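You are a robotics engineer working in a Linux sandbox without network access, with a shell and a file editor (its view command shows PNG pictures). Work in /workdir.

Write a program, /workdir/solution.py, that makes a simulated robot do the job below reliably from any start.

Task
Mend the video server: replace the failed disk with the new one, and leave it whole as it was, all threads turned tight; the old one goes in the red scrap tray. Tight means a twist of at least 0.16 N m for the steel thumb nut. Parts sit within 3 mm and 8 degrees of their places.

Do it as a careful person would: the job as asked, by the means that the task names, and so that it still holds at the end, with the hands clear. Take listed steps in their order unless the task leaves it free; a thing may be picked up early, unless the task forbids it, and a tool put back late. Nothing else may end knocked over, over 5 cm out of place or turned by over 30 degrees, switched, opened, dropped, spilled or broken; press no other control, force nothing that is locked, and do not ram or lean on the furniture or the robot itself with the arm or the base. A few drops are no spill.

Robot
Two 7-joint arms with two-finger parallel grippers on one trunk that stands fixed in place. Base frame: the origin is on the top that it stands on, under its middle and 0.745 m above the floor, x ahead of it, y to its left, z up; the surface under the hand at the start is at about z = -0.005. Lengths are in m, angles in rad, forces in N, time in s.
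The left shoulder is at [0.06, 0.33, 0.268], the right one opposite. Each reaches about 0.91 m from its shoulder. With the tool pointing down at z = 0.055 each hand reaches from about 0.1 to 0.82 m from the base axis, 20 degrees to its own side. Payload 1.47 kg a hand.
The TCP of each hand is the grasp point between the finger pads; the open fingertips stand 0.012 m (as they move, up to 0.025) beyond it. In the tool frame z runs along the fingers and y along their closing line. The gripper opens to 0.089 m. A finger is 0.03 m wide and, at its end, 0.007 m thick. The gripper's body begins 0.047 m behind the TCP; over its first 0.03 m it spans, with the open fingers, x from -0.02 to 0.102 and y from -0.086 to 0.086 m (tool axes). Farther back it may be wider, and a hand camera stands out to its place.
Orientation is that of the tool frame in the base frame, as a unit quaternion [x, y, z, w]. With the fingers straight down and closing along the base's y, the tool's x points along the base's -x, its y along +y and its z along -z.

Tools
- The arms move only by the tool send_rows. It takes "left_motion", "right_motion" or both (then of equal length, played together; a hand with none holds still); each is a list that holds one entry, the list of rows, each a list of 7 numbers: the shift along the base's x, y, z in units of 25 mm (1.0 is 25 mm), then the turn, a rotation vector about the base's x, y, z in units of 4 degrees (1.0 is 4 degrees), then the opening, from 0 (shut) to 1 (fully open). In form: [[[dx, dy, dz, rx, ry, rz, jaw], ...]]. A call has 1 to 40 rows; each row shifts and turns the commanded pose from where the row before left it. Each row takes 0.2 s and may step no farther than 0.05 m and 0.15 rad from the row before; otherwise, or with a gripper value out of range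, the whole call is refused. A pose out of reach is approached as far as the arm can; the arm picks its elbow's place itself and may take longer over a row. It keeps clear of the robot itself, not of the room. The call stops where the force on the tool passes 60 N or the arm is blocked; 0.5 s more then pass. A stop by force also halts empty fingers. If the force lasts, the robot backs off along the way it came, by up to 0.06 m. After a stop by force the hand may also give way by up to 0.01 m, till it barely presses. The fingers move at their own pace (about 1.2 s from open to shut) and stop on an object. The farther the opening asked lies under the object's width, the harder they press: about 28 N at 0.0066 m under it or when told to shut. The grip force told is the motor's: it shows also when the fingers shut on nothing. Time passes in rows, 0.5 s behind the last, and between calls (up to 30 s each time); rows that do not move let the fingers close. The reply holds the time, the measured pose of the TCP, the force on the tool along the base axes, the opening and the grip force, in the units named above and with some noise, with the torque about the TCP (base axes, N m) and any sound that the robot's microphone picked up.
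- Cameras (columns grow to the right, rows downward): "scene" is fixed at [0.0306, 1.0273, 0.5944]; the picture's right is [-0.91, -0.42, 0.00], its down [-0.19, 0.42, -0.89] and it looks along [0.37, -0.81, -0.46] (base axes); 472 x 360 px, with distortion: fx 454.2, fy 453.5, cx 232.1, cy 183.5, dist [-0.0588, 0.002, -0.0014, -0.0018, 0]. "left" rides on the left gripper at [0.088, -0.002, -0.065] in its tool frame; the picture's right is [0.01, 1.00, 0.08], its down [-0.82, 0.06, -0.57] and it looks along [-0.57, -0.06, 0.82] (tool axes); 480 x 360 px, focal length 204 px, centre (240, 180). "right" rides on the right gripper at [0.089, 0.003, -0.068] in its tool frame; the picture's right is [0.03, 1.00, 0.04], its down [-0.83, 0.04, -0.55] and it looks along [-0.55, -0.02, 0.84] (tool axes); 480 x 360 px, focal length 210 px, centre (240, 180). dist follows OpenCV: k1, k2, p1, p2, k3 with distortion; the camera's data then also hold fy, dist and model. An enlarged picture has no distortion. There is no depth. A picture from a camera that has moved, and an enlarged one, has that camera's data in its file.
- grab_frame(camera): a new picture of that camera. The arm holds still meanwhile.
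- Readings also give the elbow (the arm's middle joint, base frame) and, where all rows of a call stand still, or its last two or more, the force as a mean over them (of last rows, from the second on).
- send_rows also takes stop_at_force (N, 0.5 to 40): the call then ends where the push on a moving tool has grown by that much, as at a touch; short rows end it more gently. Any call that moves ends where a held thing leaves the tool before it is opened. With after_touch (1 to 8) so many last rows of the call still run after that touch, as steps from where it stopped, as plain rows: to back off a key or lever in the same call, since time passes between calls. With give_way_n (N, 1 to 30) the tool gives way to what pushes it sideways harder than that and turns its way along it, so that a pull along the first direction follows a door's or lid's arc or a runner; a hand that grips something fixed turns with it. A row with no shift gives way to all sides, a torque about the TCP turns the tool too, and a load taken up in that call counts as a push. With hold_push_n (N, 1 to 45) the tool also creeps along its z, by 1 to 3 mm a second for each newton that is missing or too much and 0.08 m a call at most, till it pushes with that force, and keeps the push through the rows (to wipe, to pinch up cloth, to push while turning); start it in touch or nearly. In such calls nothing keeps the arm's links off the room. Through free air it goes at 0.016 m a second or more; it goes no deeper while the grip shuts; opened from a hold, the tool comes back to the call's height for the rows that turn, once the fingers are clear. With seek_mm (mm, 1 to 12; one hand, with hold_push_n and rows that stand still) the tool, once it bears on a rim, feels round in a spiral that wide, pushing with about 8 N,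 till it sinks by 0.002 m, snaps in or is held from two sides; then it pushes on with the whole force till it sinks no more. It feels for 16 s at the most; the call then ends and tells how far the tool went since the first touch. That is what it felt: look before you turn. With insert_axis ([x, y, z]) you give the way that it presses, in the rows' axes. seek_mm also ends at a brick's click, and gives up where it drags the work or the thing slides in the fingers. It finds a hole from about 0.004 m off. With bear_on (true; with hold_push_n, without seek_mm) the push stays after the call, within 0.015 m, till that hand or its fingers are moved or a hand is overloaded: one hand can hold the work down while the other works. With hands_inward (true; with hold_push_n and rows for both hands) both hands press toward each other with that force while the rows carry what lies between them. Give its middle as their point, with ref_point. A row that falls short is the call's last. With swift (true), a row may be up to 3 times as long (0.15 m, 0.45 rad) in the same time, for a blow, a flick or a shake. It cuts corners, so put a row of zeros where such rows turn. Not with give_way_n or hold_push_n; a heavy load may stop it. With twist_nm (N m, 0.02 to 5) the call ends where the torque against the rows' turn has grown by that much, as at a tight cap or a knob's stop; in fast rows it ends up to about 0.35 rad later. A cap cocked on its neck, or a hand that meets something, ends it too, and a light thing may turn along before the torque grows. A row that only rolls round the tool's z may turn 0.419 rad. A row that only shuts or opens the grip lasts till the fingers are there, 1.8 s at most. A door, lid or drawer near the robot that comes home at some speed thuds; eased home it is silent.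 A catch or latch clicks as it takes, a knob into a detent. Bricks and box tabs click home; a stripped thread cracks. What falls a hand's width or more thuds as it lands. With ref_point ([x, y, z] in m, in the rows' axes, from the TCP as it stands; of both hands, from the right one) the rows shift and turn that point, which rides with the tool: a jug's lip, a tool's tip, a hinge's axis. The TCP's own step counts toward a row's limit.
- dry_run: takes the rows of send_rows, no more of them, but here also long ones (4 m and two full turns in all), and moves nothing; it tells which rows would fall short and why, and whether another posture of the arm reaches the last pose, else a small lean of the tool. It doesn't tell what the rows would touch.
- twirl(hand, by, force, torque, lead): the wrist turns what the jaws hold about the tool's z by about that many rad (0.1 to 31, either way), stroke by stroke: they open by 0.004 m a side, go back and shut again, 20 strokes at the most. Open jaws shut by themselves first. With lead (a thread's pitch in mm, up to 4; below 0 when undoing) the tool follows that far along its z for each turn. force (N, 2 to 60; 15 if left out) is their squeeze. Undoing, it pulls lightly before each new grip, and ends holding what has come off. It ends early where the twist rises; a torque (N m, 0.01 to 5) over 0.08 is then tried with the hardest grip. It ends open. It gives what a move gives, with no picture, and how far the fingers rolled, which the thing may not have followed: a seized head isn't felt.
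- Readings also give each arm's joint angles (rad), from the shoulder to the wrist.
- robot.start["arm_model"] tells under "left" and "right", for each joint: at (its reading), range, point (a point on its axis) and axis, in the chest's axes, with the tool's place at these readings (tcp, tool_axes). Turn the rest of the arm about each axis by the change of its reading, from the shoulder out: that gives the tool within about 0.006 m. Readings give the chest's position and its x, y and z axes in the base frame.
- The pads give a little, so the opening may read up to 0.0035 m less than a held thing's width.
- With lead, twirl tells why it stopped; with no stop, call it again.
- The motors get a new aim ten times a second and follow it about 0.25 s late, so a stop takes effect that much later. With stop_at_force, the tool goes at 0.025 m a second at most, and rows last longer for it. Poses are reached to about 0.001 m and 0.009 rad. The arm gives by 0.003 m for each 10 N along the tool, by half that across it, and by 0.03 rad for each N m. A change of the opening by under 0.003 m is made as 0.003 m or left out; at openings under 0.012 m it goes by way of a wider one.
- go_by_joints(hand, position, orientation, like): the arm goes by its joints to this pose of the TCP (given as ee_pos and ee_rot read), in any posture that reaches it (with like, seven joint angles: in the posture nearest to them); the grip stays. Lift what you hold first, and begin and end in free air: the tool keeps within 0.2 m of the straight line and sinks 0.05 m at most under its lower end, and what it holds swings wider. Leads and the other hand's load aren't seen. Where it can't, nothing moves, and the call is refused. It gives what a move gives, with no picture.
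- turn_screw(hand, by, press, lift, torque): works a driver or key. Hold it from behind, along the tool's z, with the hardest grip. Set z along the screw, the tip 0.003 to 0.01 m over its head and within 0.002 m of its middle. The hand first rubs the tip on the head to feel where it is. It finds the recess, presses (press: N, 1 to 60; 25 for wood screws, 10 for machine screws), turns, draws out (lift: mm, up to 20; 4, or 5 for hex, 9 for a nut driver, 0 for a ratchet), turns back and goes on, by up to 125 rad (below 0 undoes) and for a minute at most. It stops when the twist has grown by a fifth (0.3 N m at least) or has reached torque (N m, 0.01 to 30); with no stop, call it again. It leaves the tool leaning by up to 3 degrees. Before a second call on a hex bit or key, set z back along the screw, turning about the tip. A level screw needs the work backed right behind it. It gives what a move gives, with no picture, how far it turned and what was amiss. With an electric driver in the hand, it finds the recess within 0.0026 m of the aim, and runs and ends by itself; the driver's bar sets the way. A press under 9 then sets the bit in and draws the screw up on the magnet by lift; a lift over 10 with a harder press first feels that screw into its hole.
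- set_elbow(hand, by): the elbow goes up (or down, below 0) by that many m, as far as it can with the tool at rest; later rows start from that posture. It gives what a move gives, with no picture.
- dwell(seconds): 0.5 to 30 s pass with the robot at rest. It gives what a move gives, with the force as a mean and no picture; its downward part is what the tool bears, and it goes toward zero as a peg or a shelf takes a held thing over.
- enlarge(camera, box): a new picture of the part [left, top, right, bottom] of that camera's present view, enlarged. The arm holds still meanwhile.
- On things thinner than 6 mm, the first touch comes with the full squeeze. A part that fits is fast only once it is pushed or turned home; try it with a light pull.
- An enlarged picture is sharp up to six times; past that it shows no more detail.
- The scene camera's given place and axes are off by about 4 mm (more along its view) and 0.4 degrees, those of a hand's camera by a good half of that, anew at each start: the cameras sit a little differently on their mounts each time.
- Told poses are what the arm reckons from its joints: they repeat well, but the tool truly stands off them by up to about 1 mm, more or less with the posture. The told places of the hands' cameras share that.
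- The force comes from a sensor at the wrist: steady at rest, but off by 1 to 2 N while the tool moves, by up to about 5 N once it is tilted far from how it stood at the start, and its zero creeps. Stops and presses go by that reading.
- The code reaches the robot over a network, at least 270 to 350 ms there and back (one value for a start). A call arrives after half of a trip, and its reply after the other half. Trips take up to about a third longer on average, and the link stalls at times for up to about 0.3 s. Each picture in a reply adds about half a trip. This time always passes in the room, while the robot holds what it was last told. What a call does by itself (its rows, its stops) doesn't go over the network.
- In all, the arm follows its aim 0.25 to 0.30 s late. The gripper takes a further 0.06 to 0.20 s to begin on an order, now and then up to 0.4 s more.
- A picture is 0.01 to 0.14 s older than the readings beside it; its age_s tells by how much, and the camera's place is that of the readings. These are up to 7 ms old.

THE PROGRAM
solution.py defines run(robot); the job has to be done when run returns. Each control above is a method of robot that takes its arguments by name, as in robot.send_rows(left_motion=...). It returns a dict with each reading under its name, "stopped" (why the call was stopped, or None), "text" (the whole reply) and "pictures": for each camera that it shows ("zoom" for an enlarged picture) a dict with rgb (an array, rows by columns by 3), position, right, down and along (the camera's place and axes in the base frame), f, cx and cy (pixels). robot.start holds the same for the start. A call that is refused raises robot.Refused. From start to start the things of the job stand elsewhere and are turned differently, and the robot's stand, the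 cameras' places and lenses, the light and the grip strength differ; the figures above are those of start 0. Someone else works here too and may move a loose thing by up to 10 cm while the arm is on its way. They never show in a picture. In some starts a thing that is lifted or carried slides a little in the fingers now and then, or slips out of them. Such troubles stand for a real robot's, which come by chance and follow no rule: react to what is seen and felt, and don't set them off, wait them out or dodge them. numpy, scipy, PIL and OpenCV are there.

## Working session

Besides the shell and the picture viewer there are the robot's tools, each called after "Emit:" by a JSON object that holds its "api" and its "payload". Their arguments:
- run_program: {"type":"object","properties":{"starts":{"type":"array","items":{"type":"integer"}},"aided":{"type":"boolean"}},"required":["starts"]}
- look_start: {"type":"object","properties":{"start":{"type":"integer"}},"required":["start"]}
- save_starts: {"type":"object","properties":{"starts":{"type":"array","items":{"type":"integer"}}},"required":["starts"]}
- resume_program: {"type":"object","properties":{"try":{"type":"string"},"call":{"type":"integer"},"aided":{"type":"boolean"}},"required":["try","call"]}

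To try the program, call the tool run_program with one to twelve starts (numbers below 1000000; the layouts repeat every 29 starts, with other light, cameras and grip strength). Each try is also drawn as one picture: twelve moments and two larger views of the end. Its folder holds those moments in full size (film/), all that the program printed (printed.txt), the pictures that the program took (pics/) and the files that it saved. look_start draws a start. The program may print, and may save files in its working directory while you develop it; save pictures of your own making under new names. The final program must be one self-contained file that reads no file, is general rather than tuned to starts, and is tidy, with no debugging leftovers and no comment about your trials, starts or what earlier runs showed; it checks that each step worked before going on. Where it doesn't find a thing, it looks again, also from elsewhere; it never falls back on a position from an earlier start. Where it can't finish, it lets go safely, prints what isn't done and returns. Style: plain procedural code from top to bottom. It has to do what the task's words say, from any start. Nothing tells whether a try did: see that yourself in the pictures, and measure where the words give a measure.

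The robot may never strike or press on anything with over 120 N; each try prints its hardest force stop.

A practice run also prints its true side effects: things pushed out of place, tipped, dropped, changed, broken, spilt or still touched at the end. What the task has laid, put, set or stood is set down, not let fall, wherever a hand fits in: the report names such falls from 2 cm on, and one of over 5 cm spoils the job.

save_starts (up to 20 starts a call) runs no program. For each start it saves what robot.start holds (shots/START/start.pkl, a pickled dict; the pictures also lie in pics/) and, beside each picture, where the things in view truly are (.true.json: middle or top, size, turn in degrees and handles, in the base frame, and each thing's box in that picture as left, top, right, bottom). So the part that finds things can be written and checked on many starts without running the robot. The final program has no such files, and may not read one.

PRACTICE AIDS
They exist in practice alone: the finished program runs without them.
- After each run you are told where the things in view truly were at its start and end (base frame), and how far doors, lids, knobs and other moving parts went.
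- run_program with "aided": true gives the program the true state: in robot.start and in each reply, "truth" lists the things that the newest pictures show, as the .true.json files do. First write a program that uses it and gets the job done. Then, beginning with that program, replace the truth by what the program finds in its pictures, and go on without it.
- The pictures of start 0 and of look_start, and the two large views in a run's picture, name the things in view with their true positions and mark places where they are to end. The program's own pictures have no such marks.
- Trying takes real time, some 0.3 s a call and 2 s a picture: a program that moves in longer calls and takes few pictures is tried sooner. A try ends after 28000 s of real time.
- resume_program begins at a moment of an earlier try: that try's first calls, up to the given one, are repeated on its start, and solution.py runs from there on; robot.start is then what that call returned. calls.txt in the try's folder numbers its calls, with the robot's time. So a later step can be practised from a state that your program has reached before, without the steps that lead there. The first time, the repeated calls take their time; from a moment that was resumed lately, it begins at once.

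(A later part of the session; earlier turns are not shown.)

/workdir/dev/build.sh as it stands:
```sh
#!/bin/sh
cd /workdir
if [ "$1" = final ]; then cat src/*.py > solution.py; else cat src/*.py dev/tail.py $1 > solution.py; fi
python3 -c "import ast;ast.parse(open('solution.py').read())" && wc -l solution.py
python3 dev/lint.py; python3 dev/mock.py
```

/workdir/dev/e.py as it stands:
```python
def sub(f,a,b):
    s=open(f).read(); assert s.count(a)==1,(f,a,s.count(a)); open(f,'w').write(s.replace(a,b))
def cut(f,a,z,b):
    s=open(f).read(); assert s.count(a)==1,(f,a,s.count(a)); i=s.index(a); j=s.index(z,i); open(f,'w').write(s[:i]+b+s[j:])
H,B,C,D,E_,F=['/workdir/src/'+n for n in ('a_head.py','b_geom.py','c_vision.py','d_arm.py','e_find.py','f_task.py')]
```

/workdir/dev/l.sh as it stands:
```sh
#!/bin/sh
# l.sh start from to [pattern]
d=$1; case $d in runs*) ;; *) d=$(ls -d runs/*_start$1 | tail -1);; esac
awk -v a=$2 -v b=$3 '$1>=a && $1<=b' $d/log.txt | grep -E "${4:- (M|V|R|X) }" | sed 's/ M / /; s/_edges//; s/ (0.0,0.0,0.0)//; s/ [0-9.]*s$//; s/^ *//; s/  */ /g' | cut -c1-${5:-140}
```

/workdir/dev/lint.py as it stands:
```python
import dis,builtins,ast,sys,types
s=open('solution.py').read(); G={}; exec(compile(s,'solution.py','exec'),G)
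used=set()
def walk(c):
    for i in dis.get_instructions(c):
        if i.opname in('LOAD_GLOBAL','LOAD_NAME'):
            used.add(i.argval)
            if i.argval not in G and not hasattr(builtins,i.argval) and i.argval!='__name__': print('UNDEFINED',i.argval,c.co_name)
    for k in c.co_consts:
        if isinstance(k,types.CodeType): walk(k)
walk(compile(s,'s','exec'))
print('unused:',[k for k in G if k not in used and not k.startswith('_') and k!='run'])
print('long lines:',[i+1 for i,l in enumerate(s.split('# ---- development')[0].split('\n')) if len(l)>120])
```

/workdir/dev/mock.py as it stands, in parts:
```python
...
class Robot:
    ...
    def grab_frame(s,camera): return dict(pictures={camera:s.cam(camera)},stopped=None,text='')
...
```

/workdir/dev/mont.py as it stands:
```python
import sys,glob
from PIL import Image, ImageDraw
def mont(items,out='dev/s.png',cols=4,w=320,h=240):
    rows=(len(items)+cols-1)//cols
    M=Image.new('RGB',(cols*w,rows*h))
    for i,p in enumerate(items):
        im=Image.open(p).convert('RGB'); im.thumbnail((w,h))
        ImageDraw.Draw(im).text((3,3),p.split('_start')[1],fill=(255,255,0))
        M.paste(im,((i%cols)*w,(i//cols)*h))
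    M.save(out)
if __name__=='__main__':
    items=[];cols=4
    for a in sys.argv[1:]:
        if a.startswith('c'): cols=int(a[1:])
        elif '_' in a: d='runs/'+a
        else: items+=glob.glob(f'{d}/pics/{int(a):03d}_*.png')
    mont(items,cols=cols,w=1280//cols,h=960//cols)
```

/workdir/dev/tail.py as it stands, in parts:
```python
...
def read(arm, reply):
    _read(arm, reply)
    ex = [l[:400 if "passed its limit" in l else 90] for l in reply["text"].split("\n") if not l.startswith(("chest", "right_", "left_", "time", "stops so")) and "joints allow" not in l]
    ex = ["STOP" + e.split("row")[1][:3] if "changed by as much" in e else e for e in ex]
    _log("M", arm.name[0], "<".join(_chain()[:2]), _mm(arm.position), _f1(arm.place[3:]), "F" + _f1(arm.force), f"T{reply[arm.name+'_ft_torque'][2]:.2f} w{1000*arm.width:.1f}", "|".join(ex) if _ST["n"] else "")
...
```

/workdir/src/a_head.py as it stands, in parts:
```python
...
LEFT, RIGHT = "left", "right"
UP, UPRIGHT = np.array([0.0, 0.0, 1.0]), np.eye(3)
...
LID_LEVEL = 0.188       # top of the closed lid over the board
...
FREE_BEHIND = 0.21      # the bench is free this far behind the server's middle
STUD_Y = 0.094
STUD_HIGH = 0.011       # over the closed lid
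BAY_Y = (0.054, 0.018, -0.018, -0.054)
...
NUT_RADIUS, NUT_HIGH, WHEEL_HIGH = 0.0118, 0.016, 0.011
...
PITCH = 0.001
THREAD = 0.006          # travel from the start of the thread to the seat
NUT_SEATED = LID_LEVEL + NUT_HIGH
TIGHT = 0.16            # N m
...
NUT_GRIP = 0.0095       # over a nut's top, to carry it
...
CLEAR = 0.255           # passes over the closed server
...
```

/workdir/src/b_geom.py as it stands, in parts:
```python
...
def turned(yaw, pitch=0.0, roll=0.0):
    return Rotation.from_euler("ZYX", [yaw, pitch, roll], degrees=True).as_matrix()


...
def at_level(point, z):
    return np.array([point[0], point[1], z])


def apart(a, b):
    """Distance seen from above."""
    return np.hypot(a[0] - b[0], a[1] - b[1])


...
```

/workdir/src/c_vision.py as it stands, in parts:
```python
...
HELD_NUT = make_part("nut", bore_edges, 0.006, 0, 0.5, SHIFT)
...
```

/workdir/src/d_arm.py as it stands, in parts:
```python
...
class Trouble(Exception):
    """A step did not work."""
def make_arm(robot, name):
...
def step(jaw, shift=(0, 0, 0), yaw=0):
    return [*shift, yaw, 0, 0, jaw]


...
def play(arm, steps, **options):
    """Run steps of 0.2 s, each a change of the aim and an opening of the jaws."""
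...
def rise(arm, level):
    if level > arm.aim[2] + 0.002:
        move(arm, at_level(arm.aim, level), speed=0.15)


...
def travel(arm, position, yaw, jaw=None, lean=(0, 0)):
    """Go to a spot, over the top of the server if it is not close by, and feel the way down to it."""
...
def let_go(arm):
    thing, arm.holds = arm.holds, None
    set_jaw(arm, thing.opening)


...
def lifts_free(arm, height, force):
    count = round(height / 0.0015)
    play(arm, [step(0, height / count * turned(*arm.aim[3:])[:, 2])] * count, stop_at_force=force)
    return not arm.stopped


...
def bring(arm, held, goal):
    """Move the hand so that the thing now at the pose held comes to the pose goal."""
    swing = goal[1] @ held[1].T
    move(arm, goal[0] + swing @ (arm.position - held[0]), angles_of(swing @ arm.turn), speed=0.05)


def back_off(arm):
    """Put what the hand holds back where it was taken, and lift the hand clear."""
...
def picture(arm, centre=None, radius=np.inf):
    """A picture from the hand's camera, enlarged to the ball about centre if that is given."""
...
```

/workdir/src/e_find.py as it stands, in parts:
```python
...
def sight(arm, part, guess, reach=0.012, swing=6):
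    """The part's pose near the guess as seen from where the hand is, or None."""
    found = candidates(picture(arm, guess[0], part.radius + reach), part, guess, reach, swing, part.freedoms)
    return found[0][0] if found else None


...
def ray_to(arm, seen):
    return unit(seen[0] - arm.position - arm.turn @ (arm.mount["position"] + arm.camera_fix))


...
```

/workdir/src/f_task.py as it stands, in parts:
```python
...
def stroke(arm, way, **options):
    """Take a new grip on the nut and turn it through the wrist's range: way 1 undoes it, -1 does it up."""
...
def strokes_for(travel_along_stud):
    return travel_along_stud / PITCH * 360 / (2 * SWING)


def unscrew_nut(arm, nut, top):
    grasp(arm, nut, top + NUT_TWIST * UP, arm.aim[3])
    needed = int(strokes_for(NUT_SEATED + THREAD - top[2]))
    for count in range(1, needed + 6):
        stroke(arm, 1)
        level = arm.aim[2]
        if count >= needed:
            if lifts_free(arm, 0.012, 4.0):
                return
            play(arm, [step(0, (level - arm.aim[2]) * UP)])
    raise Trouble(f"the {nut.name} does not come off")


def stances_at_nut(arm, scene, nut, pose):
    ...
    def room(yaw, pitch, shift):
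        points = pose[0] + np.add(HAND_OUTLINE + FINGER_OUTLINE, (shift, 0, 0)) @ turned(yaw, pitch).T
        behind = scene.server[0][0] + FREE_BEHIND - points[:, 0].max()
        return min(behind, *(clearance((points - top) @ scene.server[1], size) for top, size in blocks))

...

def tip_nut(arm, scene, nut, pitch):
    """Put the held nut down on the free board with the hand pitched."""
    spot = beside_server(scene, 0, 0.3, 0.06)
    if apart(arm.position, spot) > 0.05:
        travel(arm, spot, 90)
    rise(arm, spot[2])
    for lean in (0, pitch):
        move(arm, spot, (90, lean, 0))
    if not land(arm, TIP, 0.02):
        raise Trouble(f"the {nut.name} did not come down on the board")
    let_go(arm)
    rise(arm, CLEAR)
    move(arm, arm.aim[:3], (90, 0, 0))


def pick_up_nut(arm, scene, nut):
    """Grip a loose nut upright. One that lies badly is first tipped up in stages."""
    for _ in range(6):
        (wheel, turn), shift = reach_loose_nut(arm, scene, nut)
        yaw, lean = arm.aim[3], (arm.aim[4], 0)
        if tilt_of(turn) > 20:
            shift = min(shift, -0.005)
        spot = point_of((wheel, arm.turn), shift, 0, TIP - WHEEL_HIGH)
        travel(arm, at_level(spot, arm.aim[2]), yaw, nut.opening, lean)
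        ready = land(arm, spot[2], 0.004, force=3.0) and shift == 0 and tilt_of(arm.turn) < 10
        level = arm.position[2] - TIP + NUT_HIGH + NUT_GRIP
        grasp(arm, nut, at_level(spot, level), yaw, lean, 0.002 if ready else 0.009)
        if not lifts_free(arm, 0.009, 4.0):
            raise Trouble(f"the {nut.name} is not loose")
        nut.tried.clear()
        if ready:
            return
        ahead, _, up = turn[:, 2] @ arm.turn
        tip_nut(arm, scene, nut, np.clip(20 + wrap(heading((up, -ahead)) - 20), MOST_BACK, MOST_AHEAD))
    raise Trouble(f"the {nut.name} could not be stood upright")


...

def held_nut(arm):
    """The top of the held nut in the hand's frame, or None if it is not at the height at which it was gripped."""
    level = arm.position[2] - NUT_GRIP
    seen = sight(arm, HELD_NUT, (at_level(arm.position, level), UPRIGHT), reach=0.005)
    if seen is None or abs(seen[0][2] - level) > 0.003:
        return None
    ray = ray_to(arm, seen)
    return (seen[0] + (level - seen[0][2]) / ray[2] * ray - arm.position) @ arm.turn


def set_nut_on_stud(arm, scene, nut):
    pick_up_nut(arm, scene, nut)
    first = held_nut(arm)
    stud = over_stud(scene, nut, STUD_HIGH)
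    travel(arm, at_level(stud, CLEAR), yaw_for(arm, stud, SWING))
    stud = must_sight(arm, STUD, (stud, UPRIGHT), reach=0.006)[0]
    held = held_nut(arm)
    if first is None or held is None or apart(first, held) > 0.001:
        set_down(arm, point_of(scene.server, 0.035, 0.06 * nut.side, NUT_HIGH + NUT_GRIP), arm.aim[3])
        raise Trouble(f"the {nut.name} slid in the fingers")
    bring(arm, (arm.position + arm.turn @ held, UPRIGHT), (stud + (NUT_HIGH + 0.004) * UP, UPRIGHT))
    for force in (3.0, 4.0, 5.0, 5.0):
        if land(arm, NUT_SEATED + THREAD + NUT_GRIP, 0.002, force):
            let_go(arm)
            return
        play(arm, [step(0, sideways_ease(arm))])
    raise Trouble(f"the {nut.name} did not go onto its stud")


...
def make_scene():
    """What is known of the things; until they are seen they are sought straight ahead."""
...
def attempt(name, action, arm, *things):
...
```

```bash
cd /workdir; python3 - <<'EOF'
exec(open('dev/e.py').read())
cut(F,'def held_nut(arm):','def set_nut_on_stud','')
sub(F,'def tip_nut(arm, scene, nut, pitch):','''def held_nut(arm):
    """The top of the held nut in the hand's frame, or None. Its z goes by the bore's size and only tells changes."""
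    level = arm.position[2] - NUT_GRIP
    seen = sight(arm, HELD_NUT, (at_level(arm.position, level), UPRIGHT), reach=0.005)
    if seen is None:
        return None
    ray, higher = ray_to(arm, seen), seen[0][2] - level
    return (seen[0] - higher / ray[2] * ray - arm.position) @ arm.turn + higher * UP


def tip_nut(arm, scene, nut, pitch):''')
sub(F,'''    """Grip a loose nut upright. One that lies badly is first tipped up in stages."""''',
'''    """Grip a loose nut upright; one that lies badly is first tipped up in stages. Gives how it sat as it was gripped."""''')
sub(F,'''0.002 if ready else 0.009)
''','''0.002 if ready else 0.009)
        gripped = held_nut(arm) if ready else None
''')
sub(F,'''        if ready:
            return
''','''        if ready:
            return gripped
''')
sub(F,'''    pick_up_nut(arm, scene, nut)
    first = held_nut(arm)
''','''    first = pick_up_nut(arm, scene, nut)
''')
sub(F,'apart(first, held) > 0.001:','apart(first, held) > 0.001 or abs(first[2] - held[2]) > 0.0025:')
sub(F,'''    bring(arm, (arm.position + arm.turn @ held, UPRIGHT), (stud + (NUT_HIGH + 0.004) * UP, UPRIGHT))''',
'''    top = arm.position + arm.turn @ at_level(held, -NUT_GRIP)
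    bring(arm, (top, UPRIGHT), (stud + (NUT_HIGH + 0.004) * UP, UPRIGHT))''')
EOF
sed -i 's/Gives how it sat as it was gripped\./Gives its place in the grip./' src/f_task.py
sed -n 75,80p runs/048_start2018/calls.txt; grep "R calibrate" runs/048_start2018/log.txt
cat > dev/rs2.py <<'EOF'

def _run(robot):
    start = dict(robot.start, pictures={LEFT: robot.grab_frame(camera=LEFT)["pictures"][LEFT]})
    robot.__dict__["start"] = start
    arm, scene = make_arm(robot, LEFT), make_scene()
    arm.jaw = 0; arm.tare = np.zeros(3); arm.taken_at = arm.aim.copy()
    picture(arm, arm.position - 0.018 * UP, 0.025)
    def lift():
        level = arm.aim[2]
        if lifts_free(arm, 0.012, 4.0):
            print("free"); return True
        play(arm, [step(0, (level - arm.aim[2]) * UP)])
    if lift(): return
    for way in (1, 1, 1, -1, -1, -1, -1):
        play(arm, [step(0, way * 20 * PITCH / 360 * UP, way * 20)] * 1)
    stroke(arm, -1, twist_nm=0.16)
    picture(arm, arm.position - 0.018 * UP, 0.025)
    for _ in range(4):
        stroke(arm, 1)
        if lift(): return
EOF
sh dev/build.sh dev/rs2.py
```

```text
75 187.4 s send_rows
76 190.0 s send_rows
77 191.6 s send_rows
78 194.9 s send_rows
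79 196.3 s send_rows
80 197.4 s send_rows
 24   46 R calibrate right (0.8,-1.5,-3.1) board 2.3
 47   91 R calibrate left (0.5,-3.0,2.4) board 1.5
1325 solution.py
unused: []
long lines: []
mock: 1 calls 2s: free
mock faults ok
```

Emit:
{"api": "resume_program", "payload": {"try": "048_start2018", "call": 77}}

```text
start 2018: the program ran to its end; ended at 226 s after 18 calls; force stops 0; side effects: nvr nut0 is still touched; picture: runs/049_start2018/film.png
truly, at the start (base frame, m): server lid middle [0.295, 0.066, 0.199], turned -89.0 degrees; new disk middle [0.299, -0.124, 0.087], turned 91.0 degrees; steel thumb nut middle [0.293, 0.16, 0.198], turned -89.0 degrees; steel thumb nut middle [0.297, -0.028, 0.198], turned -89.0 degrees; red scrap tray top [0.302, -0.269, 0.006], turned 91.0 degrees; video server middle [0.295, 0.066, 0.102], turned -89.0 degrees; red scrap tray middle [0.302, -0.269, 0.021], turned 91.0 degrees; grey kitting board middle [0.295, 0.066, 0.017], turned -89.0 degrees; server leaflet middle [0.578, 0.383, 0.125], turned -91.0 degrees
truly, at the end (base frame, m): server lid middle [0.295, 0.066, 0.199], turned -89.0 degrees; new disk middle [0.299, -0.124, 0.087], turned 91.0 degrees; steel thumb nut middle [0.293, 0.16, 0.217], turned -124.0 degrees; steel thumb nut middle [0.297, -0.028, 0.198], turned -89.0 degrees; red scrap tray top [0.302, -0.269, 0.006], turned 91.0 degrees; video server middle [0.295, 0.066, 0.102], turned -89.0 degrees; grey kitting board middle [0.295, 0.066, 0.017], turned -89.0 degrees; red scrap tray middle [0.302, -0.269, 0.021], turned 91.0 degrees; teal t-shirt middle [0.492, -0.535, 0.037], its own corners (two of the hem, then the upper outer ends) [[0.494, -0.664, -0.002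], [0.469, -0.524, -0.002], [0.621, -0.632, -0.003], [0.433, -0.613, -0.003]], the middle of its top edge [0.521, -0.402, 0.001], 13% lying open; server leaflet middle [0.578, 0.383, 0.125], turned -91.0 degrees; grey tote middle [0.513, -0.535, 0.038], turned 1.0 degrees
free
```

```bash
cd /workdir; d=$(ls -d runs/*_start2018 | tail -1); echo $d; sh dev/l.sh $d 0 100 "" 150; ls $d/pics | grep png
```

```text
runs/049_start2018
1 0 l make_arm (292.7,159.9,220.9) (19.1,-0.4,0.1) F(-1.0,2.1,0.8) T0.00 w23.7 
3 194 l lifts_free<lift (292.7,159.8,221.1) (19.1,-0.3,-0.1) F(-0.3,-0.1,0.5) T0.00 w23.3 STOP 3 
4 195 l lift (292.7,159.9,221.1) (19.1,-0.3,-0.1) F(-0.2,-0.3,0.7) T0.00 w23.3 
5 196 l (292.6,159.9,221.1) (39.2,-0.3,0.0) F(-0.2,-0.2,0.7) T0.00 w23.3 
6 197 l (292.7,160.0,221.1) (58.9,-0.4,0.0) F(0.1,0.2,0.6) T0.00 w23.3 
7 198 l (292.7,159.8,221.1) (78.9,-0.4,-0.0) F(-0.5,0.1,0.5) T-0.01 w23.3 
8 199 l (292.7,160.0,221.0) (58.8,-0.5,-0.1) F(0.3,0.5,0.4) T-0.01 w23.3 
9 200 l (292.7,160.0,220.9) (39.0,-0.4,-0.2) F(-0.3,0.1,0.5) T0.00 w23.3 
10 202 l (292.8,160.0,220.9) (19.0,-0.4,-0.2) F(-0.1,-0.1,0.5) T0.00 w23.3 
11 202 l (292.8,159.9,220.8) (-1.1,-0.3,-0.1) F(-0.2,0.0,0.4) T0.01 w23.3 
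12 210 l stroke (292.5,160.0,220.0) (18.6,-0.2,-0.3) F(-0.3,-0.1,0.3) T-0.01 w23.3 
14 213 l stroke (292.7,159.8,220.8) (268.9,-0.2,0.0) F(0.3,-0.3,0.7) T0.01 w23.3 
15 215 l lifts_free<lift (292.7,159.8,220.7) (268.7,-0.2,0.0) F(-0.2,-0.3,0.3) T0.01 w23.3 STOP 3 
16 216 l lift (292.7,159.8,220.7) (268.7,-0.2,0.0) F(0.0,-0.4,0.5) T0.01 w23.3 
17 223 l stroke (292.9,159.3,221.2) (269.1,-0.1,0.1) F(-0.2,-0.2,0.4) T0.00 w24.1 
18 226 l lifts_free<lift (292.8,159.9,233.4) (268.9,-0.1,0.1) F(-0.4,0.1,-0.2) T0.00 w24.1 
103_left.png
104_zoom.png
116_zoom.png
```

```bash
cd /workdir; python3 - <<'EOF'
exec(open('dev/e.py').read())
sub(F,'''    needed = int(strokes_for(NUT_SEATED + THREAD - top[2]))
''','''    needed = int(strokes_for(NUT_SEATED + THREAD - top[2]))
    if needed < 1:
        stroke(arm, -1, twist_nm=TIGHT)     # a nut that has barely caught is first run onto its thread
''')
EOF
grep "R calibrate left" runs/047_start2018/log.txt; sed -n 72p runs/047_start2018/calls.txt
python3 - <<'EOF'
import re
l=[x for x in open('/workdir/runs/047_start2018/log.txt') if 'R calibrate left' in x][0]
fix=[float(v)/1000 for v in re.search(r'\((.*)\)',l).group(1).split(',')]; board=float(l.split()[-1])/1000
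open('/workdir/dev/rs2.py','w').write(f'''
def _run(robot):
    start = dict(robot.start, pictures={{LEFT: robot.grab_frame(camera=LEFT)["pictures"][LEFT]}})
    robot.__dict__["start"] = start
    left, scene = make_arm(robot, LEFT), make_scene()
    left.board, left.camera_fix, left.jaw = {board}, np.array({fix}), 0
    read(left, start); left.aim = left.place.copy()
    scene.server = np.array([0.295, 0.066, LID_LEVEL]), turned(1)
    scene.lid.spot = scene.server[0] + 0.027 * UP
    scene.nuts[0].spot = left.position
    print([attempt("nut", f, left, scene, scene.nuts[0]) for f in (take_nut_off, put_nut_on)])
    attempt("park", park, left)
''')
EOF
sh dev/build.sh dev/rs2.py 2>&1 | head -3
```

```text
 48   93 R calibrate left (0.4,-2.9,2.4) board 1.2
72 179.6 s send_rows
1319 solution.py
unused: []
long lines: []
```

Emit:
{"api": "resume_program", "payload": {"try": "047_start2018", "call": 72}}

```text
start 2018: the program ran to its end; ended at 751 s after 263 calls; force stops 0; side effects: none; picture: runs/050_start2018/film.png
truly, at the start (base frame, m): server lid middle [0.295, 0.066, 0.199], turned -89.0 degrees; new disk middle [0.299, -0.124, 0.087], turned 91.0 degrees; steel thumb nut middle [0.293, 0.16, 0.198], turned -89.0 degrees; steel thumb nut middle [0.297, -0.028, 0.198], turned -89.0 degrees; red scrap tray top [0.302, -0.269, 0.006], turned 91.0 degrees; video server middle [0.295, 0.066, 0.102], turned -89.0 degrees; red scrap tray middle [0.302, -0.269, 0.021], turned 91.0 degrees; grey kitting board middle [0.295, 0.066, 0.017], turned -89.0 degrees; server leaflet middle [0.578, 0.383, 0.125], turned -91.0 degrees
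truly, at the end (base frame, m): server lid middle [0.295, 0.066, 0.199], turned -89.0 degrees; new disk middle [0.299, -0.124, 0.086], turned 91.0 degrees; steel thumb nut middle [0.471, 0.336, 0.0], turned -19.0 degrees; steel thumb nut middle [0.297, -0.028, 0.198], turned -89.0 degrees; red scrap tray top [0.302, -0.269, 0.006], turned 91.0 degrees; red scrap tray middle [0.302, -0.269, 0.02], turned 91.0 degrees; server leaflet middle [0.58, 0.383, 0.125], turned -91.0 degrees; teal t-shirt middle [0.492, -0.535, 0.037], its own corners (two of the hem, then the upper outer ends) [[0.494, -0.664, -0.002], [0.469, -0.524, -0.002], [0.621, -0.632, -0.003], [0.433, -0.613, -0.003]], the middle of its top edge [0.521, -0.402, 0.001], 13% lying open; grey tote middle [0.513, -0.535, 0.038], turned 1.0 degrees
nut: the left nut slipped out of the fingers
nut: the fingers did not close on the left nut
nut: the fingers did not close on the left nut
nut: the fingers did not close on the left nut
nut: the fingers did not close on the left nut
nut: the fingers did not close on the left nut
nut: the fingers did not close on the left nut
nut: the fingers did not close on the left nut
[True, False]
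```

```bash
cd /workdir; d=$(ls -d runs/*_start2018 | tail -1); echo $d; sh dev/l.sh $d 0 200 "tip_nut| X |bore|held_nut|grasp|sight_loose_nut.* s 0\.[5-9]|land<set" 130
```

```text
runs/050_start2018
8 191 R sight_loose_nut (306.3,248.6,8.0) tilt 0 to 0 s 0.88
11 199 R sight_loose_nut (306.2,250.4,8.0) tilt 180 to 0 s 0.73
13 209 R sight_loose_nut (306.3,247.6,3.8) tilt 180 to -10 s 0.62
18 218 l set_jaw<grasp (306.5,252.6,25.6) (271.6,0.2,0.0) F(-0.2,-0.3,0.7) T0.00 w23.3 
23 239 l move<tip_nut (335.4,365.7,60.2) (90.2,0.2,0.1) F(-0.4,-0.2,-0.3) T0.00 w23.3 
24 242 l move<tip_nut (334.3,365.5,60.0) (89.9,70.0,-0.2) F(0.2,0.7,0.2) T-0.02 w23.3 
26 248 l land<tip_nut (335.1,365.8,23.7) (90.3,69.6,0.3) F(-0.9,-0.2,0.6) T0.02 w23.3 
29 254 l move<tip_nut (335.2,365.8,255.3) (90.1,0.1,0.1) F(-0.3,-0.3,0.4) T0.00 w35.5 
45 291 l set_jaw<grasp (334.9,345.1,26.0) (91.0,-0.2,0.3) F(-0.1,-0.1,0.3) T-0.01 w23.3 
48 295 l move<tip_nut (334.7,365.4,60.7) (90.0,0.0,0.3) F(-0.1,-0.3,-0.2) T0.00 w23.3 
49 298 l move<tip_nut (335.8,366.2,59.7) (89.2,70.0,-0.9) F(0.6,0.2,0.5) T-0.10 w23.3 
51 304 l land<tip_nut (334.9,365.4,23.5) (89.3,69.6,-0.6) F(0.2,2.1,5.1) T-0.10 w23.3 
54 310 l move<tip_nut (335.4,365.9,255.4) (89.8,-0.1,-0.4) F(-0.2,-0.4,0.7) T0.00 w35.9 
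57 317 R sight_loose_nut (335.0,358.5,8.0) tilt 0 to 0 s 0.79
60 320 R sight_loose_nut (334.8,358.4,8.0) tilt 0 to 0 s 0.82
62 330 R sight_loose_nut (335.1,358.4,10.3) tilt 0 to 0 s 0.64
67 340 l set_jaw<grasp (335.3,357.9,25.7) (271.6,0.0,-0.2) F(0.1,-0.5,0.8) T-0.01 w23.3 
68 340 V bore (335.4,358.8,16.3) d(0.1,0.9,0.1) (0.93,0.93,0.93,0.93)
68 340 R held_nut (-0.7,0.1,-9.7)
74 362 l land<set_down (365.7,260.7,25.8) (271.6,0.0,-0.2) F(0.0,-0.5,2.2) T-0.01 w23.3 
83 377 R sight_loose_nut (365.5,261.7,8.0) tilt 0 to 0 s 0.68
86 385 R sight_loose_nut (365.4,261.5,8.0) tilt 0 to 0 s 0.81
88 395 R sight_loose_nut (365.4,261.6,10.8) tilt 0 to 0 s 0.57
93 404 l set_jaw<grasp (365.7,261.8,26.1) (271.3,-0.1,-0.2) F(-0.3,-0.7,0.7) T-0.01 w23.3 
94 404 V bore (366.0,260.1,16.1) d(0.3,-1.7,-0.5) (0.93,0.93,0.93,0.39)
94 404 R held_nut (1.2,0.0,-10.3)
96 410 X TROUBLE the left nut slipped out of the fingers
103 422 R sight_loose_nut (464.6,330.9,8.0) tilt 180 to -0 s 0.55
116 453 l set_jaw<grasp (457.7,341.4,30.0) (331.8,-25.0,-0.5) F(-0.8,-0.3,2.2) T0.01 w0.0 
117 455 l set_jaw<grasp (458.1,341.1,29.9) (331.8,-25.0,-0.4) F(-0.4,0.0,0.6) T0.02 w35.9 
117 455 X TROUBLE the fingers did not close on the left nut
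125 472 R sight_loose_nut (466.0,331.5,8.0) tilt 180 to -0 s 0.55
134 488 R sight_loose_nut (470.6,335.7,-3.5) tilt 180 to -72 s 0.53
139 496 l set_jaw<grasp (456.0,326.9,29.7) (31.3,-25.1,-0.2) F(-0.4,-0.8,0.9) T0.03 w0.0 
140 498 l set_jaw<grasp (455.9,326.9,29.6) (31.3,-25.1,-0.2) F(-0.2,-0.6,1.0) T0.03 w35.9 
140 498 X TROUBLE the fingers did not close on the left nut
154 525 R sight_loose_nut (471.4,334.5,8.0) tilt 180 to -0 s 0.70
164 550 l set_jaw<grasp (456.4,343.9,29.5) (331.8,-25.1,0.0) F(-0.4,-0.1,0.7) T0.01 w0.0 
165 552 l set_jaw<grasp (456.3,343.9,29.4) (331.8,-25.1,0.0) F(0.0,0.1,0.8) T-0.01 w35.9 
165 552 X TROUBLE the fingers did not close on the left nut
173 567 R sight_loose_nut (466.1,331.7,8.0) tilt 180 to 0 s 0.59
181 578 R sight_loose_nut (471.3,334.8,8.0) tilt 180 to 0 s 0.70
199 608 l set_jaw<grasp (455.5,344.2,29.6) (331.5,-25.0,0.0) F(-0.2,-0.3,0.3) T0.02 w0.0 
200 610 l set_jaw<grasp (455.6,344.4,29.7) (331.5,-25.0,0.0) F(-0.2,-0.2,0.3) T0.02 w35.9 
200 610 X TROUBLE the fingers did not close on the left nut
```

```bash
cd /workdir; d=runs/050_start2018; sh dev/l.sh $d 95 140 " (M|X) |stances|in_reach|sight_loose_nut.* s 0\.[4-9]" 140 | head -48; ls $d/pics | grep png | tr '\n' ' ' | cut -c400-1200
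```

```text
95 407 l lifts_free<pick_up_nut (365.4,261.9,34.6) (271.3,-0.1,-0.2) F(-0.3,-0.5,0.2) T-0.01 w23.3 
96 410 l move<rise (365.4,261.9,255.3) (271.3,-0.1,-0.1) F(-0.1,-0.3,0.6) T0.00 w0.0 heard: thud|stopped in row 10 (left hand): the held thi
96 410 X TROUBLE the left nut slipped out of the fingers
97 412 l move<travel (301.8,95.2,287.7) (256.5,0.2,-0.0) F(-0.4,-0.6,0.7) T-0.01 w88.8 
99 415 l move<travel (290.7,99.2,255.0) (268.7,0.2,-0.0) F(-0.1,-0.2,0.9) T0.01 w49.6 
101 422 l move<travel (365.3,261.8,365.7) (42.3,0.1,-0.1) F(-0.4,-0.4,0.9) T0.01 w88.8 
103 422 R sight_loose_nut (464.6,330.9,8.0) tilt 180 to -0 s 0.55
106 422 R stances_at_nut 4 ['(-28.551,-25.000,-0.006)', '(31.449,-25.000,-0.012)', '(-43.551,-25.000,-0.012)']
107 422 R in_reach True
108 435 l move<travel (450.1,338.5,255.2) (331.9,-24.9,-0.4) F(-0.3,-0.3,0.4) T0.03 w49.6 
109 435 R sight_loose_nut (463.8,336.8,8.0) tilt 180 to -0 s 0.45
110 444 l lower<reach_loose_nut (450.2,338.5,58.3) (331.6,-25.0,-0.5) F(-0.3,0.0,0.6) T0.02 w49.6 
111 444 R sight_loose_nut (467.9,335.8,-2.7) tilt 180 to 51 s 0.43
112 447 l move<travel (457.7,341.7,58.1) (331.6,-25.0,-0.5) F(-0.2,-0.2,0.7) T0.02 w35.5 
113 449 l lower<land (457.8,341.0,28.0) (331.7,-24.9,-0.6) F(-1.1,-0.3,1.5) T0.01 w35.9 STOP 3 
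114 450 l land<pick_up_nut (458.2,341.3,27.9) (331.8,-25.0,-0.5) F(-0.6,0.0,3.7) T0.03 w35.5 
115 451 l move<travel (458.0,341.4,29.9) (331.6,-25.0,-0.5) F(-0.5,0.0,0.1) T0.02 w35.5 
116 453 l set_jaw<grasp (457.7,341.4,30.0) (331.8,-25.0,-0.5) F(-0.8,-0.3,2.2) T0.01 w0.0 
117 455 l set_jaw<grasp (458.1,341.1,29.9) (331.8,-25.0,-0.4) F(-0.4,0.0,0.6) T0.02 w35.9 
117 455 X TROUBLE the fingers did not close on the left nut
118 457 l move<rise (457.7,341.5,256.2) (331.7,-25.0,-0.3) F(-0.1,-0.2,0.6) T0.01 w35.9 
119 462 l move<travel (302.4,95.4,288.2) (256.8,-0.0,-0.3) F(-0.3,-0.4,0.9) T0.00 w88.8 
121 464 l move<travel (291.2,99.4,255.0) (268.9,0.2,-0.3) F(-0.5,-0.5,0.7) T0.00 w49.6 
123 472 l move<travel (365.3,261.8,365.7) (42.3,-0.2,-0.3) F(-0.6,-0.7,0.8) T-0.01 w88.8 
125 472 R sight_loose_nut (466.0,331.5,8.0) tilt 180 to -0 s 0.55
129 472 R stances_at_nut 3 ['(31.493,-25.000,-0.012)', '(-28.507,-25.000,-0.012)', '(-43.507,-25.000,-0.012)']
130 472 R in_reach True
131 478 l move<travel (448.0,320.1,255.3) (31.2,-25.0,-0.1) F(-0.4,-0.7,1.1) T0.02 w49.6 
132 478 R sight_loose_nut (466.1,331.7,8.0) tilt 180 to 0 s 0.46
133 488 l lower<reach_loose_nut (447.7,320.3,55.4) (31.3,-25.1,-0.2) F(-0.3,-0.6,0.9) T0.04 w49.6 
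134 488 R sight_loose_nut (470.6,335.7,-3.5) tilt 180 to -72 s 0.53
135 490 l move<travel (456.2,327.0,55.8) (31.3,-25.1,-0.2) F(-0.5,-0.5,0.8) T0.02 w35.5 
136 492 l lower<land (455.8,326.9,28.9) (31.3,-25.1,-0.1) F(-0.6,-0.8,1.2) T0.04 w35.5 STOP 3 
137 493 l land<pick_up_nut (455.8,326.8,28.6) (31.3,-25.1,-0.1) F(-0.7,-0.8,3.1) T0.04 w35.5 
138 494 l move<travel (455.5,326.8,29.1) (31.3,-25.1,-0.1) F(-0.6,-0.7,0.9) T0.02 w35.5 
139 496 l set_jaw<grasp (456.0,326.9,29.7) (31.3,-25.1,-0.2) F(-0.4,-0.8,0.9) T0.03 w0.0 
140 498 l set_jaw<grasp (455.9,326.9,29.6) (31.3,-25.1,-0.2) F(-0.2,-0.6,1.0) T0.03 w35.9 
140 498 X TROUBLE the fingers did not close on the left nut
png 216_zoom.png 217_zoom.png 220_zoom.png 223_zoom.png 232_zoom.png 234_zoom.png 237_left.png 238_zoom.png 239_zoom.png 240_zoom.png 241_zoom.png 242_zoom.png 245_zoom.png 247_zoom.png 257_zoom.png 259_zoom.png 261_left.png 262_zoom.png 263_zoom.png 264_zoom.png 265_zoom.png 268_left.png 269_zoom.png 272_zoom.png 274_zoom.png 284_zoom.png 286_zoom.png 288_left.png 289_zoom.png 290_zoom.png 291_zoom.png 294_zoom.png 296_left.png 297_zoom.png 298_zoom.png 299_zoom.png 300_zoom.png 301_zoom.png 302_zoom.png 303_zoom.png 304_zoom.png 305_zoom.png 309_zoom.png 311_zoom.png 321_zoom.png 323_zoom.png 325_left.png 326_zoom.png 327_zoom.png 328_zoom.png 331_zoom.png 333_zoom.png 343_zoom.png 345_zoom.png 347_left.png 348_zoom.png 351_zoom.png 354_zoom.png 363_zoom.png 365_zoom.png 367_left.png 368_
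```

View /workdir/runs/050_start2018/film.png

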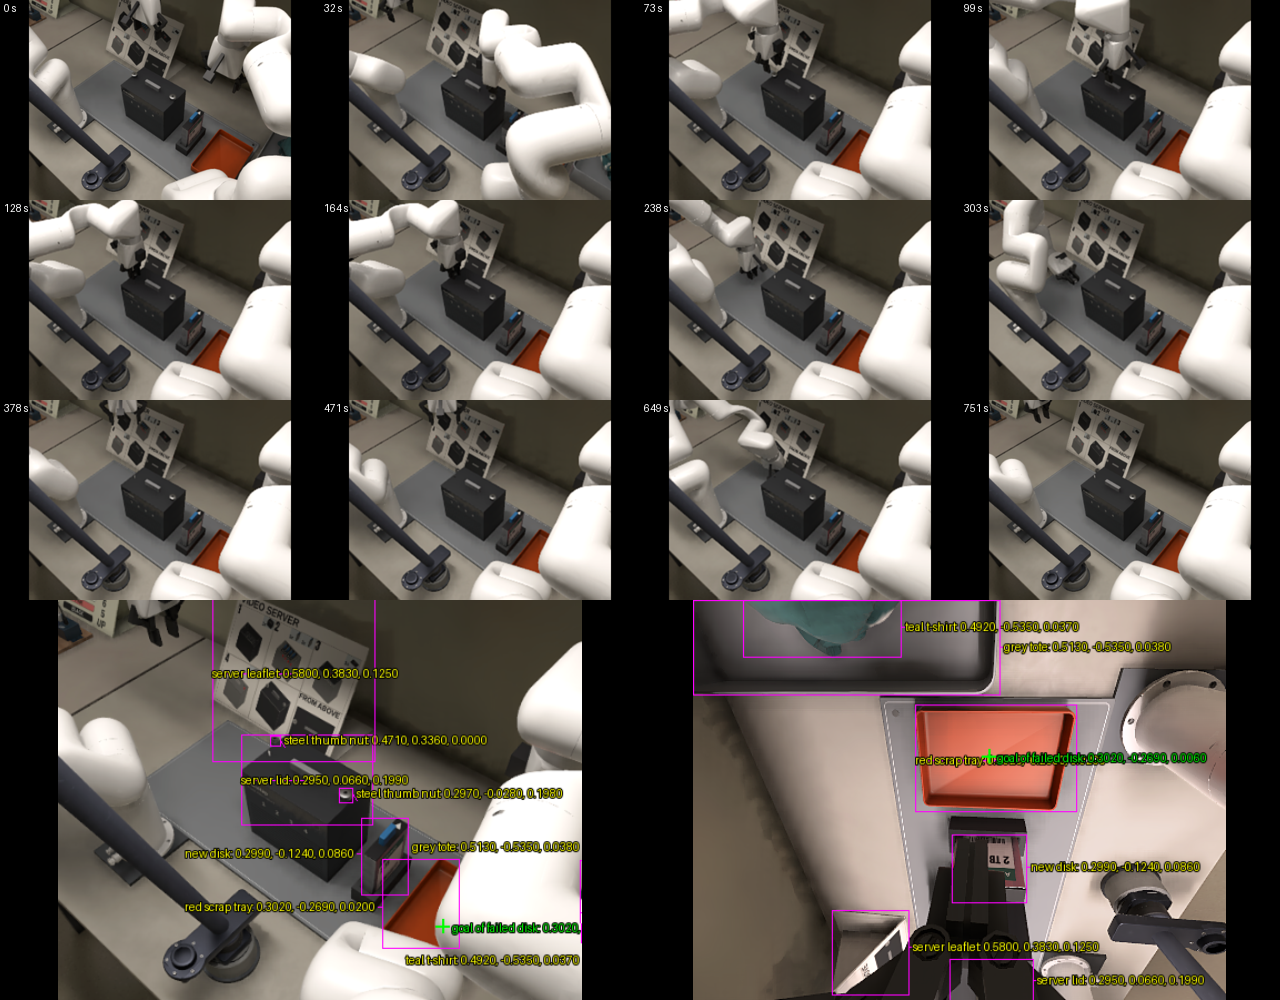

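```bash
cd /workdir; python3 dev/mont.py c3 050_start2018 213 214 220 223 237 245 247 261 274
```

```text
(no output)
```

View /workdir/dev/s.png

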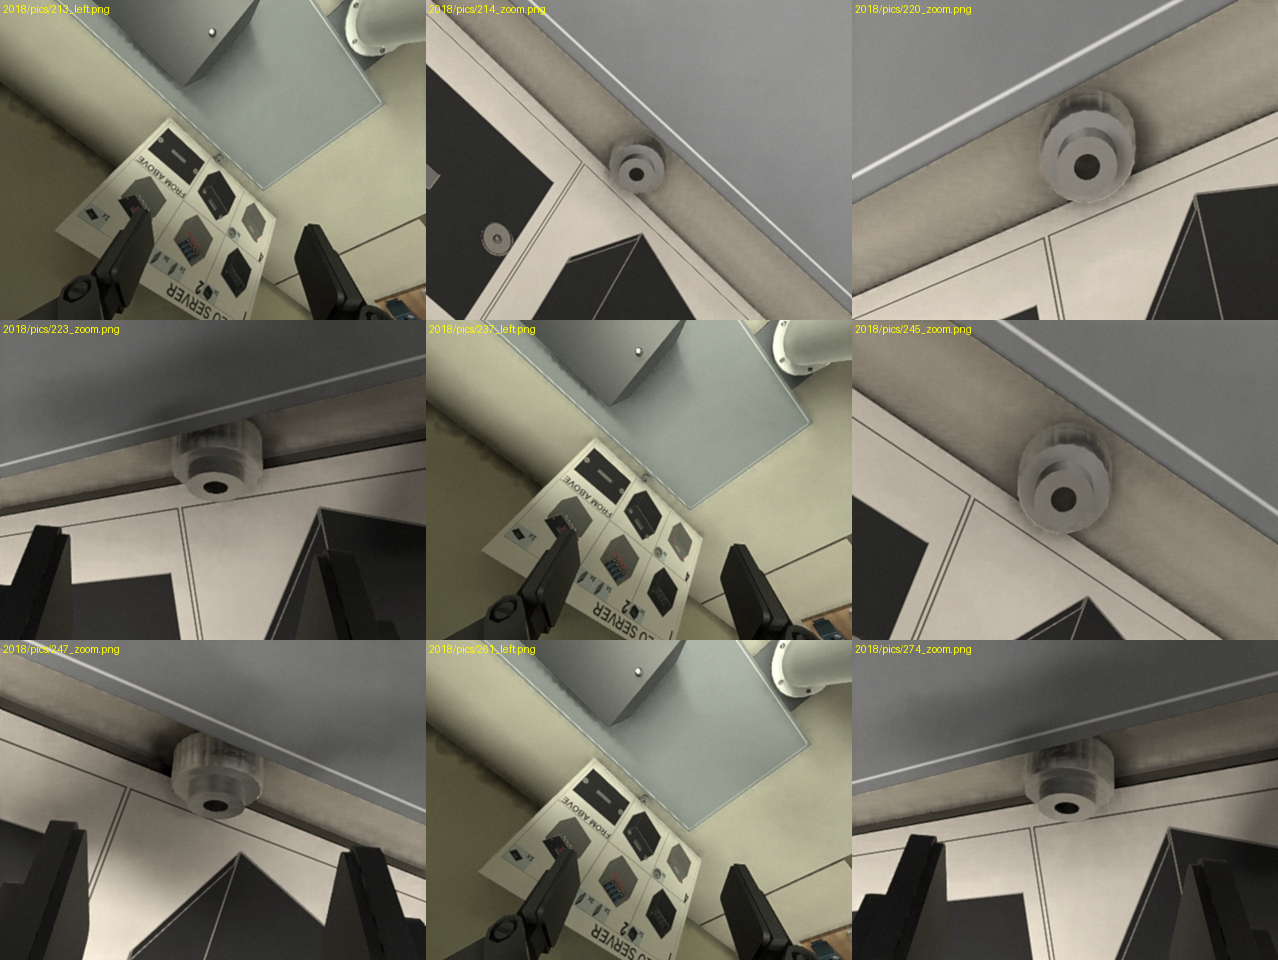

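```bash
cd /workdir; python3 - <<'EOF'
exec(open('dev/e.py').read())
sub(F,'''        behind = scene.server[0][0] + FREE_BEHIND - points[:, 0].max()
''','''        behind = max(scene.server[0][0] + FREE_BEHIND, pose[0][0] + LEAFLET_LEAN) - points[:, 0].max()
''')
sub(H,'''STUD_Y = 0.094
''','''LEAFLET_LEAN = 0.085    # room at the hand's height behind a nut that lies at the leaflet's foot
STUD_Y = 0.094
''')
sub(F,'0.002 if ready else 0.009','0.002 if ready else 0.012')
EOF
sed -i 's/for f in (take_nut_off, put_nut_on)/for f in (put_nut_on,)/' dev/rs2.py; sh dev/build.sh dev/rs2.py 2>&1 | head -3; awk '$2>405 && $2<413' runs/050_start2018/calls.txt
```

```text
1320 solution.py
unused: []
long lines: []
167 406.8 s send_rows
168 409.6 s send_rows
169 412.2 s send_rows
170 412.6 s enlarge
```

Emit:
{"api": "resume_program", "payload": {"try": "050_start2018", "call": 168}}

```text
start 2018: the program ran to its end; ended at 733 s after 109 calls; force stops 0; side effects: none; picture: runs/051_start2018/film.png
truly, at the start (base frame, m): server lid middle [0.295, 0.066, 0.199], turned -89.0 degrees; new disk middle [0.299, -0.124, 0.087], turned 91.0 degrees; steel thumb nut middle [0.293, 0.16, 0.198], turned -89.0 degrees; steel thumb nut middle [0.297, -0.028, 0.198], turned -89.0 degrees; red scrap tray top [0.302, -0.269, 0.006], turned 91.0 degrees; video server middle [0.295, 0.066, 0.102], turned -89.0 degrees; red scrap tray middle [0.302, -0.269, 0.021], turned 91.0 degrees; grey kitting board middle [0.295, 0.066, 0.017], turned -89.0 degrees; server leaflet middle [0.578, 0.383, 0.125], turned -91.0 degrees
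truly, at the end (base frame, m): server lid middle [0.295, 0.066, 0.199], turned -89.0 degrees; new disk middle [0.299, -0.124, 0.086], turned 91.0 degrees; steel thumb nut middle [0.293, 0.16, 0.198], turned 173.0 degrees; steel thumb nut middle [0.297, -0.028, 0.198], turned -88.0 degrees; red scrap tray top [0.302, -0.269, 0.006], turned 91.0 degrees; red scrap tray middle [0.302, -0.269, 0.021], turned 91.0 degrees; server leaflet middle [0.578, 0.383, 0.125], turned -91.0 degrees; teal t-shirt middle [0.492, -0.535, 0.037], its own corners (two of the hem, then the upper outer ends) [[0.494, -0.664, -0.002], [0.469, -0.524, -0.002], [0.621, -0.632, -0.003], [0.433, -0.613, -0.003]], the middle of its top edge [0.521, -0.402, 0.001], 13% lying open; grey tote middle [0.513, -0.535, 0.038], turned 1.0 degrees
[True]
```

```bash
cd /workdir; d=$(ls -d runs/*_start2018 | tail -1); echo $d; sh dev/l.sh $d 0 300 "land<tip_nut|land<pick|stances| X |held_nut|grasp|land<set" 130 | head -50
```

```text
runs/051_start2018
8 421 R stances_at_nut 40 ['(271.494,0.000,0.000)', '(256.494,0.000,0.000)', '(241.494,0.000,0.000)']
16 445 l land<pick_up_nut (339.0,368.1,24.8) (271.5,0.0,0.0) F(-0.4,-0.7,3.3) T0.02 w35.5 hardest press of base, trunk or arm so f
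18 447 l set_jaw<grasp (339.2,368.1,25.7) (271.5,-0.2,-0.0) F(-0.2,-0.3,0.8) T-0.01 w23.3 hardest press of base, trunk or arm so f
24 465 l land<tip_nut (335.1,366.3,23.9) (90.2,69.7,0.1) F(-0.2,2.7,5.5) T-0.05 w23.3 hardest press of base, trunk or arm so far: 
34 478 R stances_at_nut 46 ['(89.795,0.000,0.000)', '(-90.205,0.000,0.000)', '(271.494,0.000,0.000)']
42 506 l land<pick_up_nut (335.3,347.0,24.8) (90.0,0.0,0.0) F(-0.2,-0.6,2.4) T-0.01 w35.9 hardest press of base, trunk or arm so f
44 508 l set_jaw<grasp (334.7,346.8,25.7) (90.0,-0.2,0.0) F(-0.4,-0.3,1.3) T0.00 w22.9 hardest press of base, trunk or arm so far:
50 522 l land<tip_nut (335.8,365.8,23.3) (90.4,69.7,0.3) F(-0.8,1.4,7.7) T-0.01 w22.9 hardest press of base, trunk or arm so far: 
56 535 R stances_at_nut 42 ['(271.494,0.000,0.000)', '(256.494,0.000,0.000)', '(241.494,0.000,0.000)']
64 556 l land<pick_up_nut (335.9,359.4,24.8) (271.5,0.0,0.0) F(-0.3,-0.4,4.2) T0.00 w35.9 hardest press of base, trunk or arm so f
66 558 l set_jaw<grasp (335.8,359.1,26.1) (271.5,0.1,0.2) F(-0.2,-0.4,0.6) T-0.01 w23.3 hardest press of base, trunk or arm so far
67 558 R held_nut (0.2,0.2,-11.2)
72 566 R held_nut (-0.4,0.1,-10.8)
75 572 l land<set_nut_on_stud (292.8,159.4,222.4) (268.5,-0.2,0.0) F(-0.2,-0.3,0.6) T0.00 w23.3 hardest press of base, trunk or ar
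78 575 l land<set_nut_on_stud (292.8,159.8,220.3) (268.5,-0.2,0.0) F(-3.3,2.4,4.0) T0.00 w23.3 hardest press of base, trunk or arm
89 590 l set_jaw<grasp (292.7,159.6,224.0) (268.8,0.0,0.2) F(-0.2,-0.4,0.7) T0.00 w23.3 hardest press of base, trunk or arm so far
```

```bash
cd /workdir; grep -m2 -n "hardest press" runs/051_start2018/log.txt | cut -c1-260; grep -c "hardest press" runs/0[2-5]*/log.txt | grep -v ":0"; awk '$2>225 && $2<315' runs/051_start2018/calls.txt | tr '\n' ';' | cut -c1-900; echo; awk '$2>225 && $2<315' runs/050_start2018/calls.txt | tr '\n' ';' | cut -c1-900
```

```text
1:  1    0 M l make_arm (364.6,259.2,283.2) (161.0,10.8,27.7) F(0.0,0.1,0.6) T0.00 w0.0 hardest press of base, trunk or arm so far: 56 N
2:  1    0 M l  (364.6,259.2,287.0) (161.0,10.8,27.7) F(0.0,0.1,0.6) T0.00 w0.0 hardest press of base, trunk or arm so far: 56 N
runs/051_start2018/log.txt:83
93 228.8 s send_rows;94 231.6 s send_rows;95 232.7 s send_rows;96 235.4 s send_rows;97 243.3 s send_rows;98 244.4 s send_rows;99 246.1 s send_rows;100 248.6 s send_rows;101 251.2 s send_rows;102 255.1 s send_rows;103 255.4 s grab_frame;104 255.9 s enlarge;105 256.6 s enlarge;106 257.2 s enlarge;107 257.9 s enlarge;108 258.5 s dry_run;109 265.0 s send_rows;110 265.3 s enlarge;111 274.6 s send_rows;112 275.0 s enlarge;113 277.0 s send_rows;114 281.1 s send_rows;115 282.2 s send_rows;116 283.2 s send_rows;117 284.9 s send_rows;118 287.0 s send_rows;119 288.3 s send_rows;120 289.3 s send_rows;121 291.4 s send_rows;122 293.0 s send_rows;123 294.1 s send_rows;124 295.7 s send_rows;125 298.3 s send_rows;126 301.0 s send_rows;127 307.5 s send_rows;128 307.8 s grab_frame;129 308.3 s enlarge;130 309.0 s dry_run;131 311.1 s send_rows;132 311.4 s enlarge;

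93 228.8 s send_rows;94 237.9 s send_rows;95 239.0 s send_rows;96 241.7 s send_rows;97 246.6 s send_rows;98 247.8 s send_rows;99 249.3 s send_rows;100 251.8 s send_rows;101 254.5 s send_rows;102 260.9 s send_rows;103 261.3 s grab_frame;104 261.8 s enlarge;105 262.4 s enlarge;106 263.1 s enlarge;107 263.7 s enlarge;108 264.4 s dry_run;109 270.9 s send_rows;110 271.2 s enlarge;111 280.5 s send_rows;112 280.8 s enlarge;113 282.8 s send_rows;114 286.8 s send_rows;115 287.8 s send_rows;116 288.9 s send_rows;117 290.6 s send_rows;118 292.6 s send_rows;119 293.9 s send_rows;120 295.0 s send_rows;121 297.7 s send_rows;122 302.8 s send_rows;123 303.9 s send_rows;124 305.3 s send_rows;125 307.8 s send_rows;126 310.4 s send_rows;
```

```bash
cd /workdir; python3 - <<'EOF'
s=open('dev/rs2.py').read()
i=s.index('    print([attempt')
s=s[:i]+'''    global tip_nut
    real, nut = tip_nut, scene.nuts[0]
    def _plant(arm, scene, nut, pitch, x=0.467):
        global tip_nut
        tip_nut = real
        travel(arm, np.array([x, 0.336, 0.028]), 30)
        let_go(arm); rise(arm, CLEAR)
        raise Trouble("planted")
    tip_nut = _plant
    print(attempt("nut", take_nut_off, left, scene, nut))
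    try:
        back_off(left); pick_up_nut(left, scene, nut); _plant(left, scene, nut, 0, 0.471)
    except Trouble as t:
        print(t)
    print(attempt("nut", take_nut_off, left, scene, nut))
    attempt("park", park, left)
'''
open('dev/rs2.py','w').write(s)
EOF
sh dev/build.sh dev/rs2.py 2>&1 | head -3
```

```text
1334 solution.py
unused: []
long lines: []
```

Emit:
{"api": "resume_program", "payload": {"try": "047_start2018", "call": 72}}

```text
start 2018: the program ran to its end; ended at 654 s after 197 calls; force stops 0; side effects: none; picture: runs/052_start2018/film.png
truly, at the start (base frame, m): server lid middle [0.295, 0.066, 0.199], turned -89.0 degrees; new disk middle [0.299, -0.124, 0.087], turned 91.0 degrees; steel thumb nut middle [0.293, 0.16, 0.198], turned -89.0 degrees; steel thumb nut middle [0.297, -0.028, 0.198], turned -89.0 degrees; red scrap tray top [0.302, -0.269, 0.006], turned 91.0 degrees; video server middle [0.295, 0.066, 0.102], turned -89.0 degrees; red scrap tray middle [0.302, -0.269, 0.021], turned 91.0 degrees; grey kitting board middle [0.295, 0.066, 0.017], turned -89.0 degrees; server leaflet middle [0.578, 0.383, 0.125], turned -91.0 degrees
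truly, at the end (base frame, m): server lid middle [0.295, 0.066, 0.199], turned -89.0 degrees; new disk middle [0.299, -0.124, 0.087], turned 91.0 degrees; steel thumb nut middle [0.365, 0.261, 0.01], turned 16.0 degrees; steel thumb nut middle [0.297, -0.028, 0.198], turned -89.0 degrees; red scrap tray top [0.302, -0.269, 0.006], turned 91.0 degrees; red scrap tray middle [0.302, -0.269, 0.021], turned 91.0 degrees; server leaflet middle [0.594, 0.383, 0.125], turned -89.0 degrees; teal t-shirt middle [0.492, -0.535, 0.037], its own corners (two of the hem, then the upper outer ends) [[0.494, -0.664, -0.002], [0.469, -0.524, -0.002], [0.621, -0.632, -0.003], [0.433, -0.613, -0.003]], the middle of its top edge [0.521, -0.402, 0.001], 13% lying open; grey tote middle [0.513, -0.535, 0.038], turned 1.0 degrees
nut: the left nut slipped out of the fingers
nut: the left nut slipped out of the fingers
True
planted
True
```

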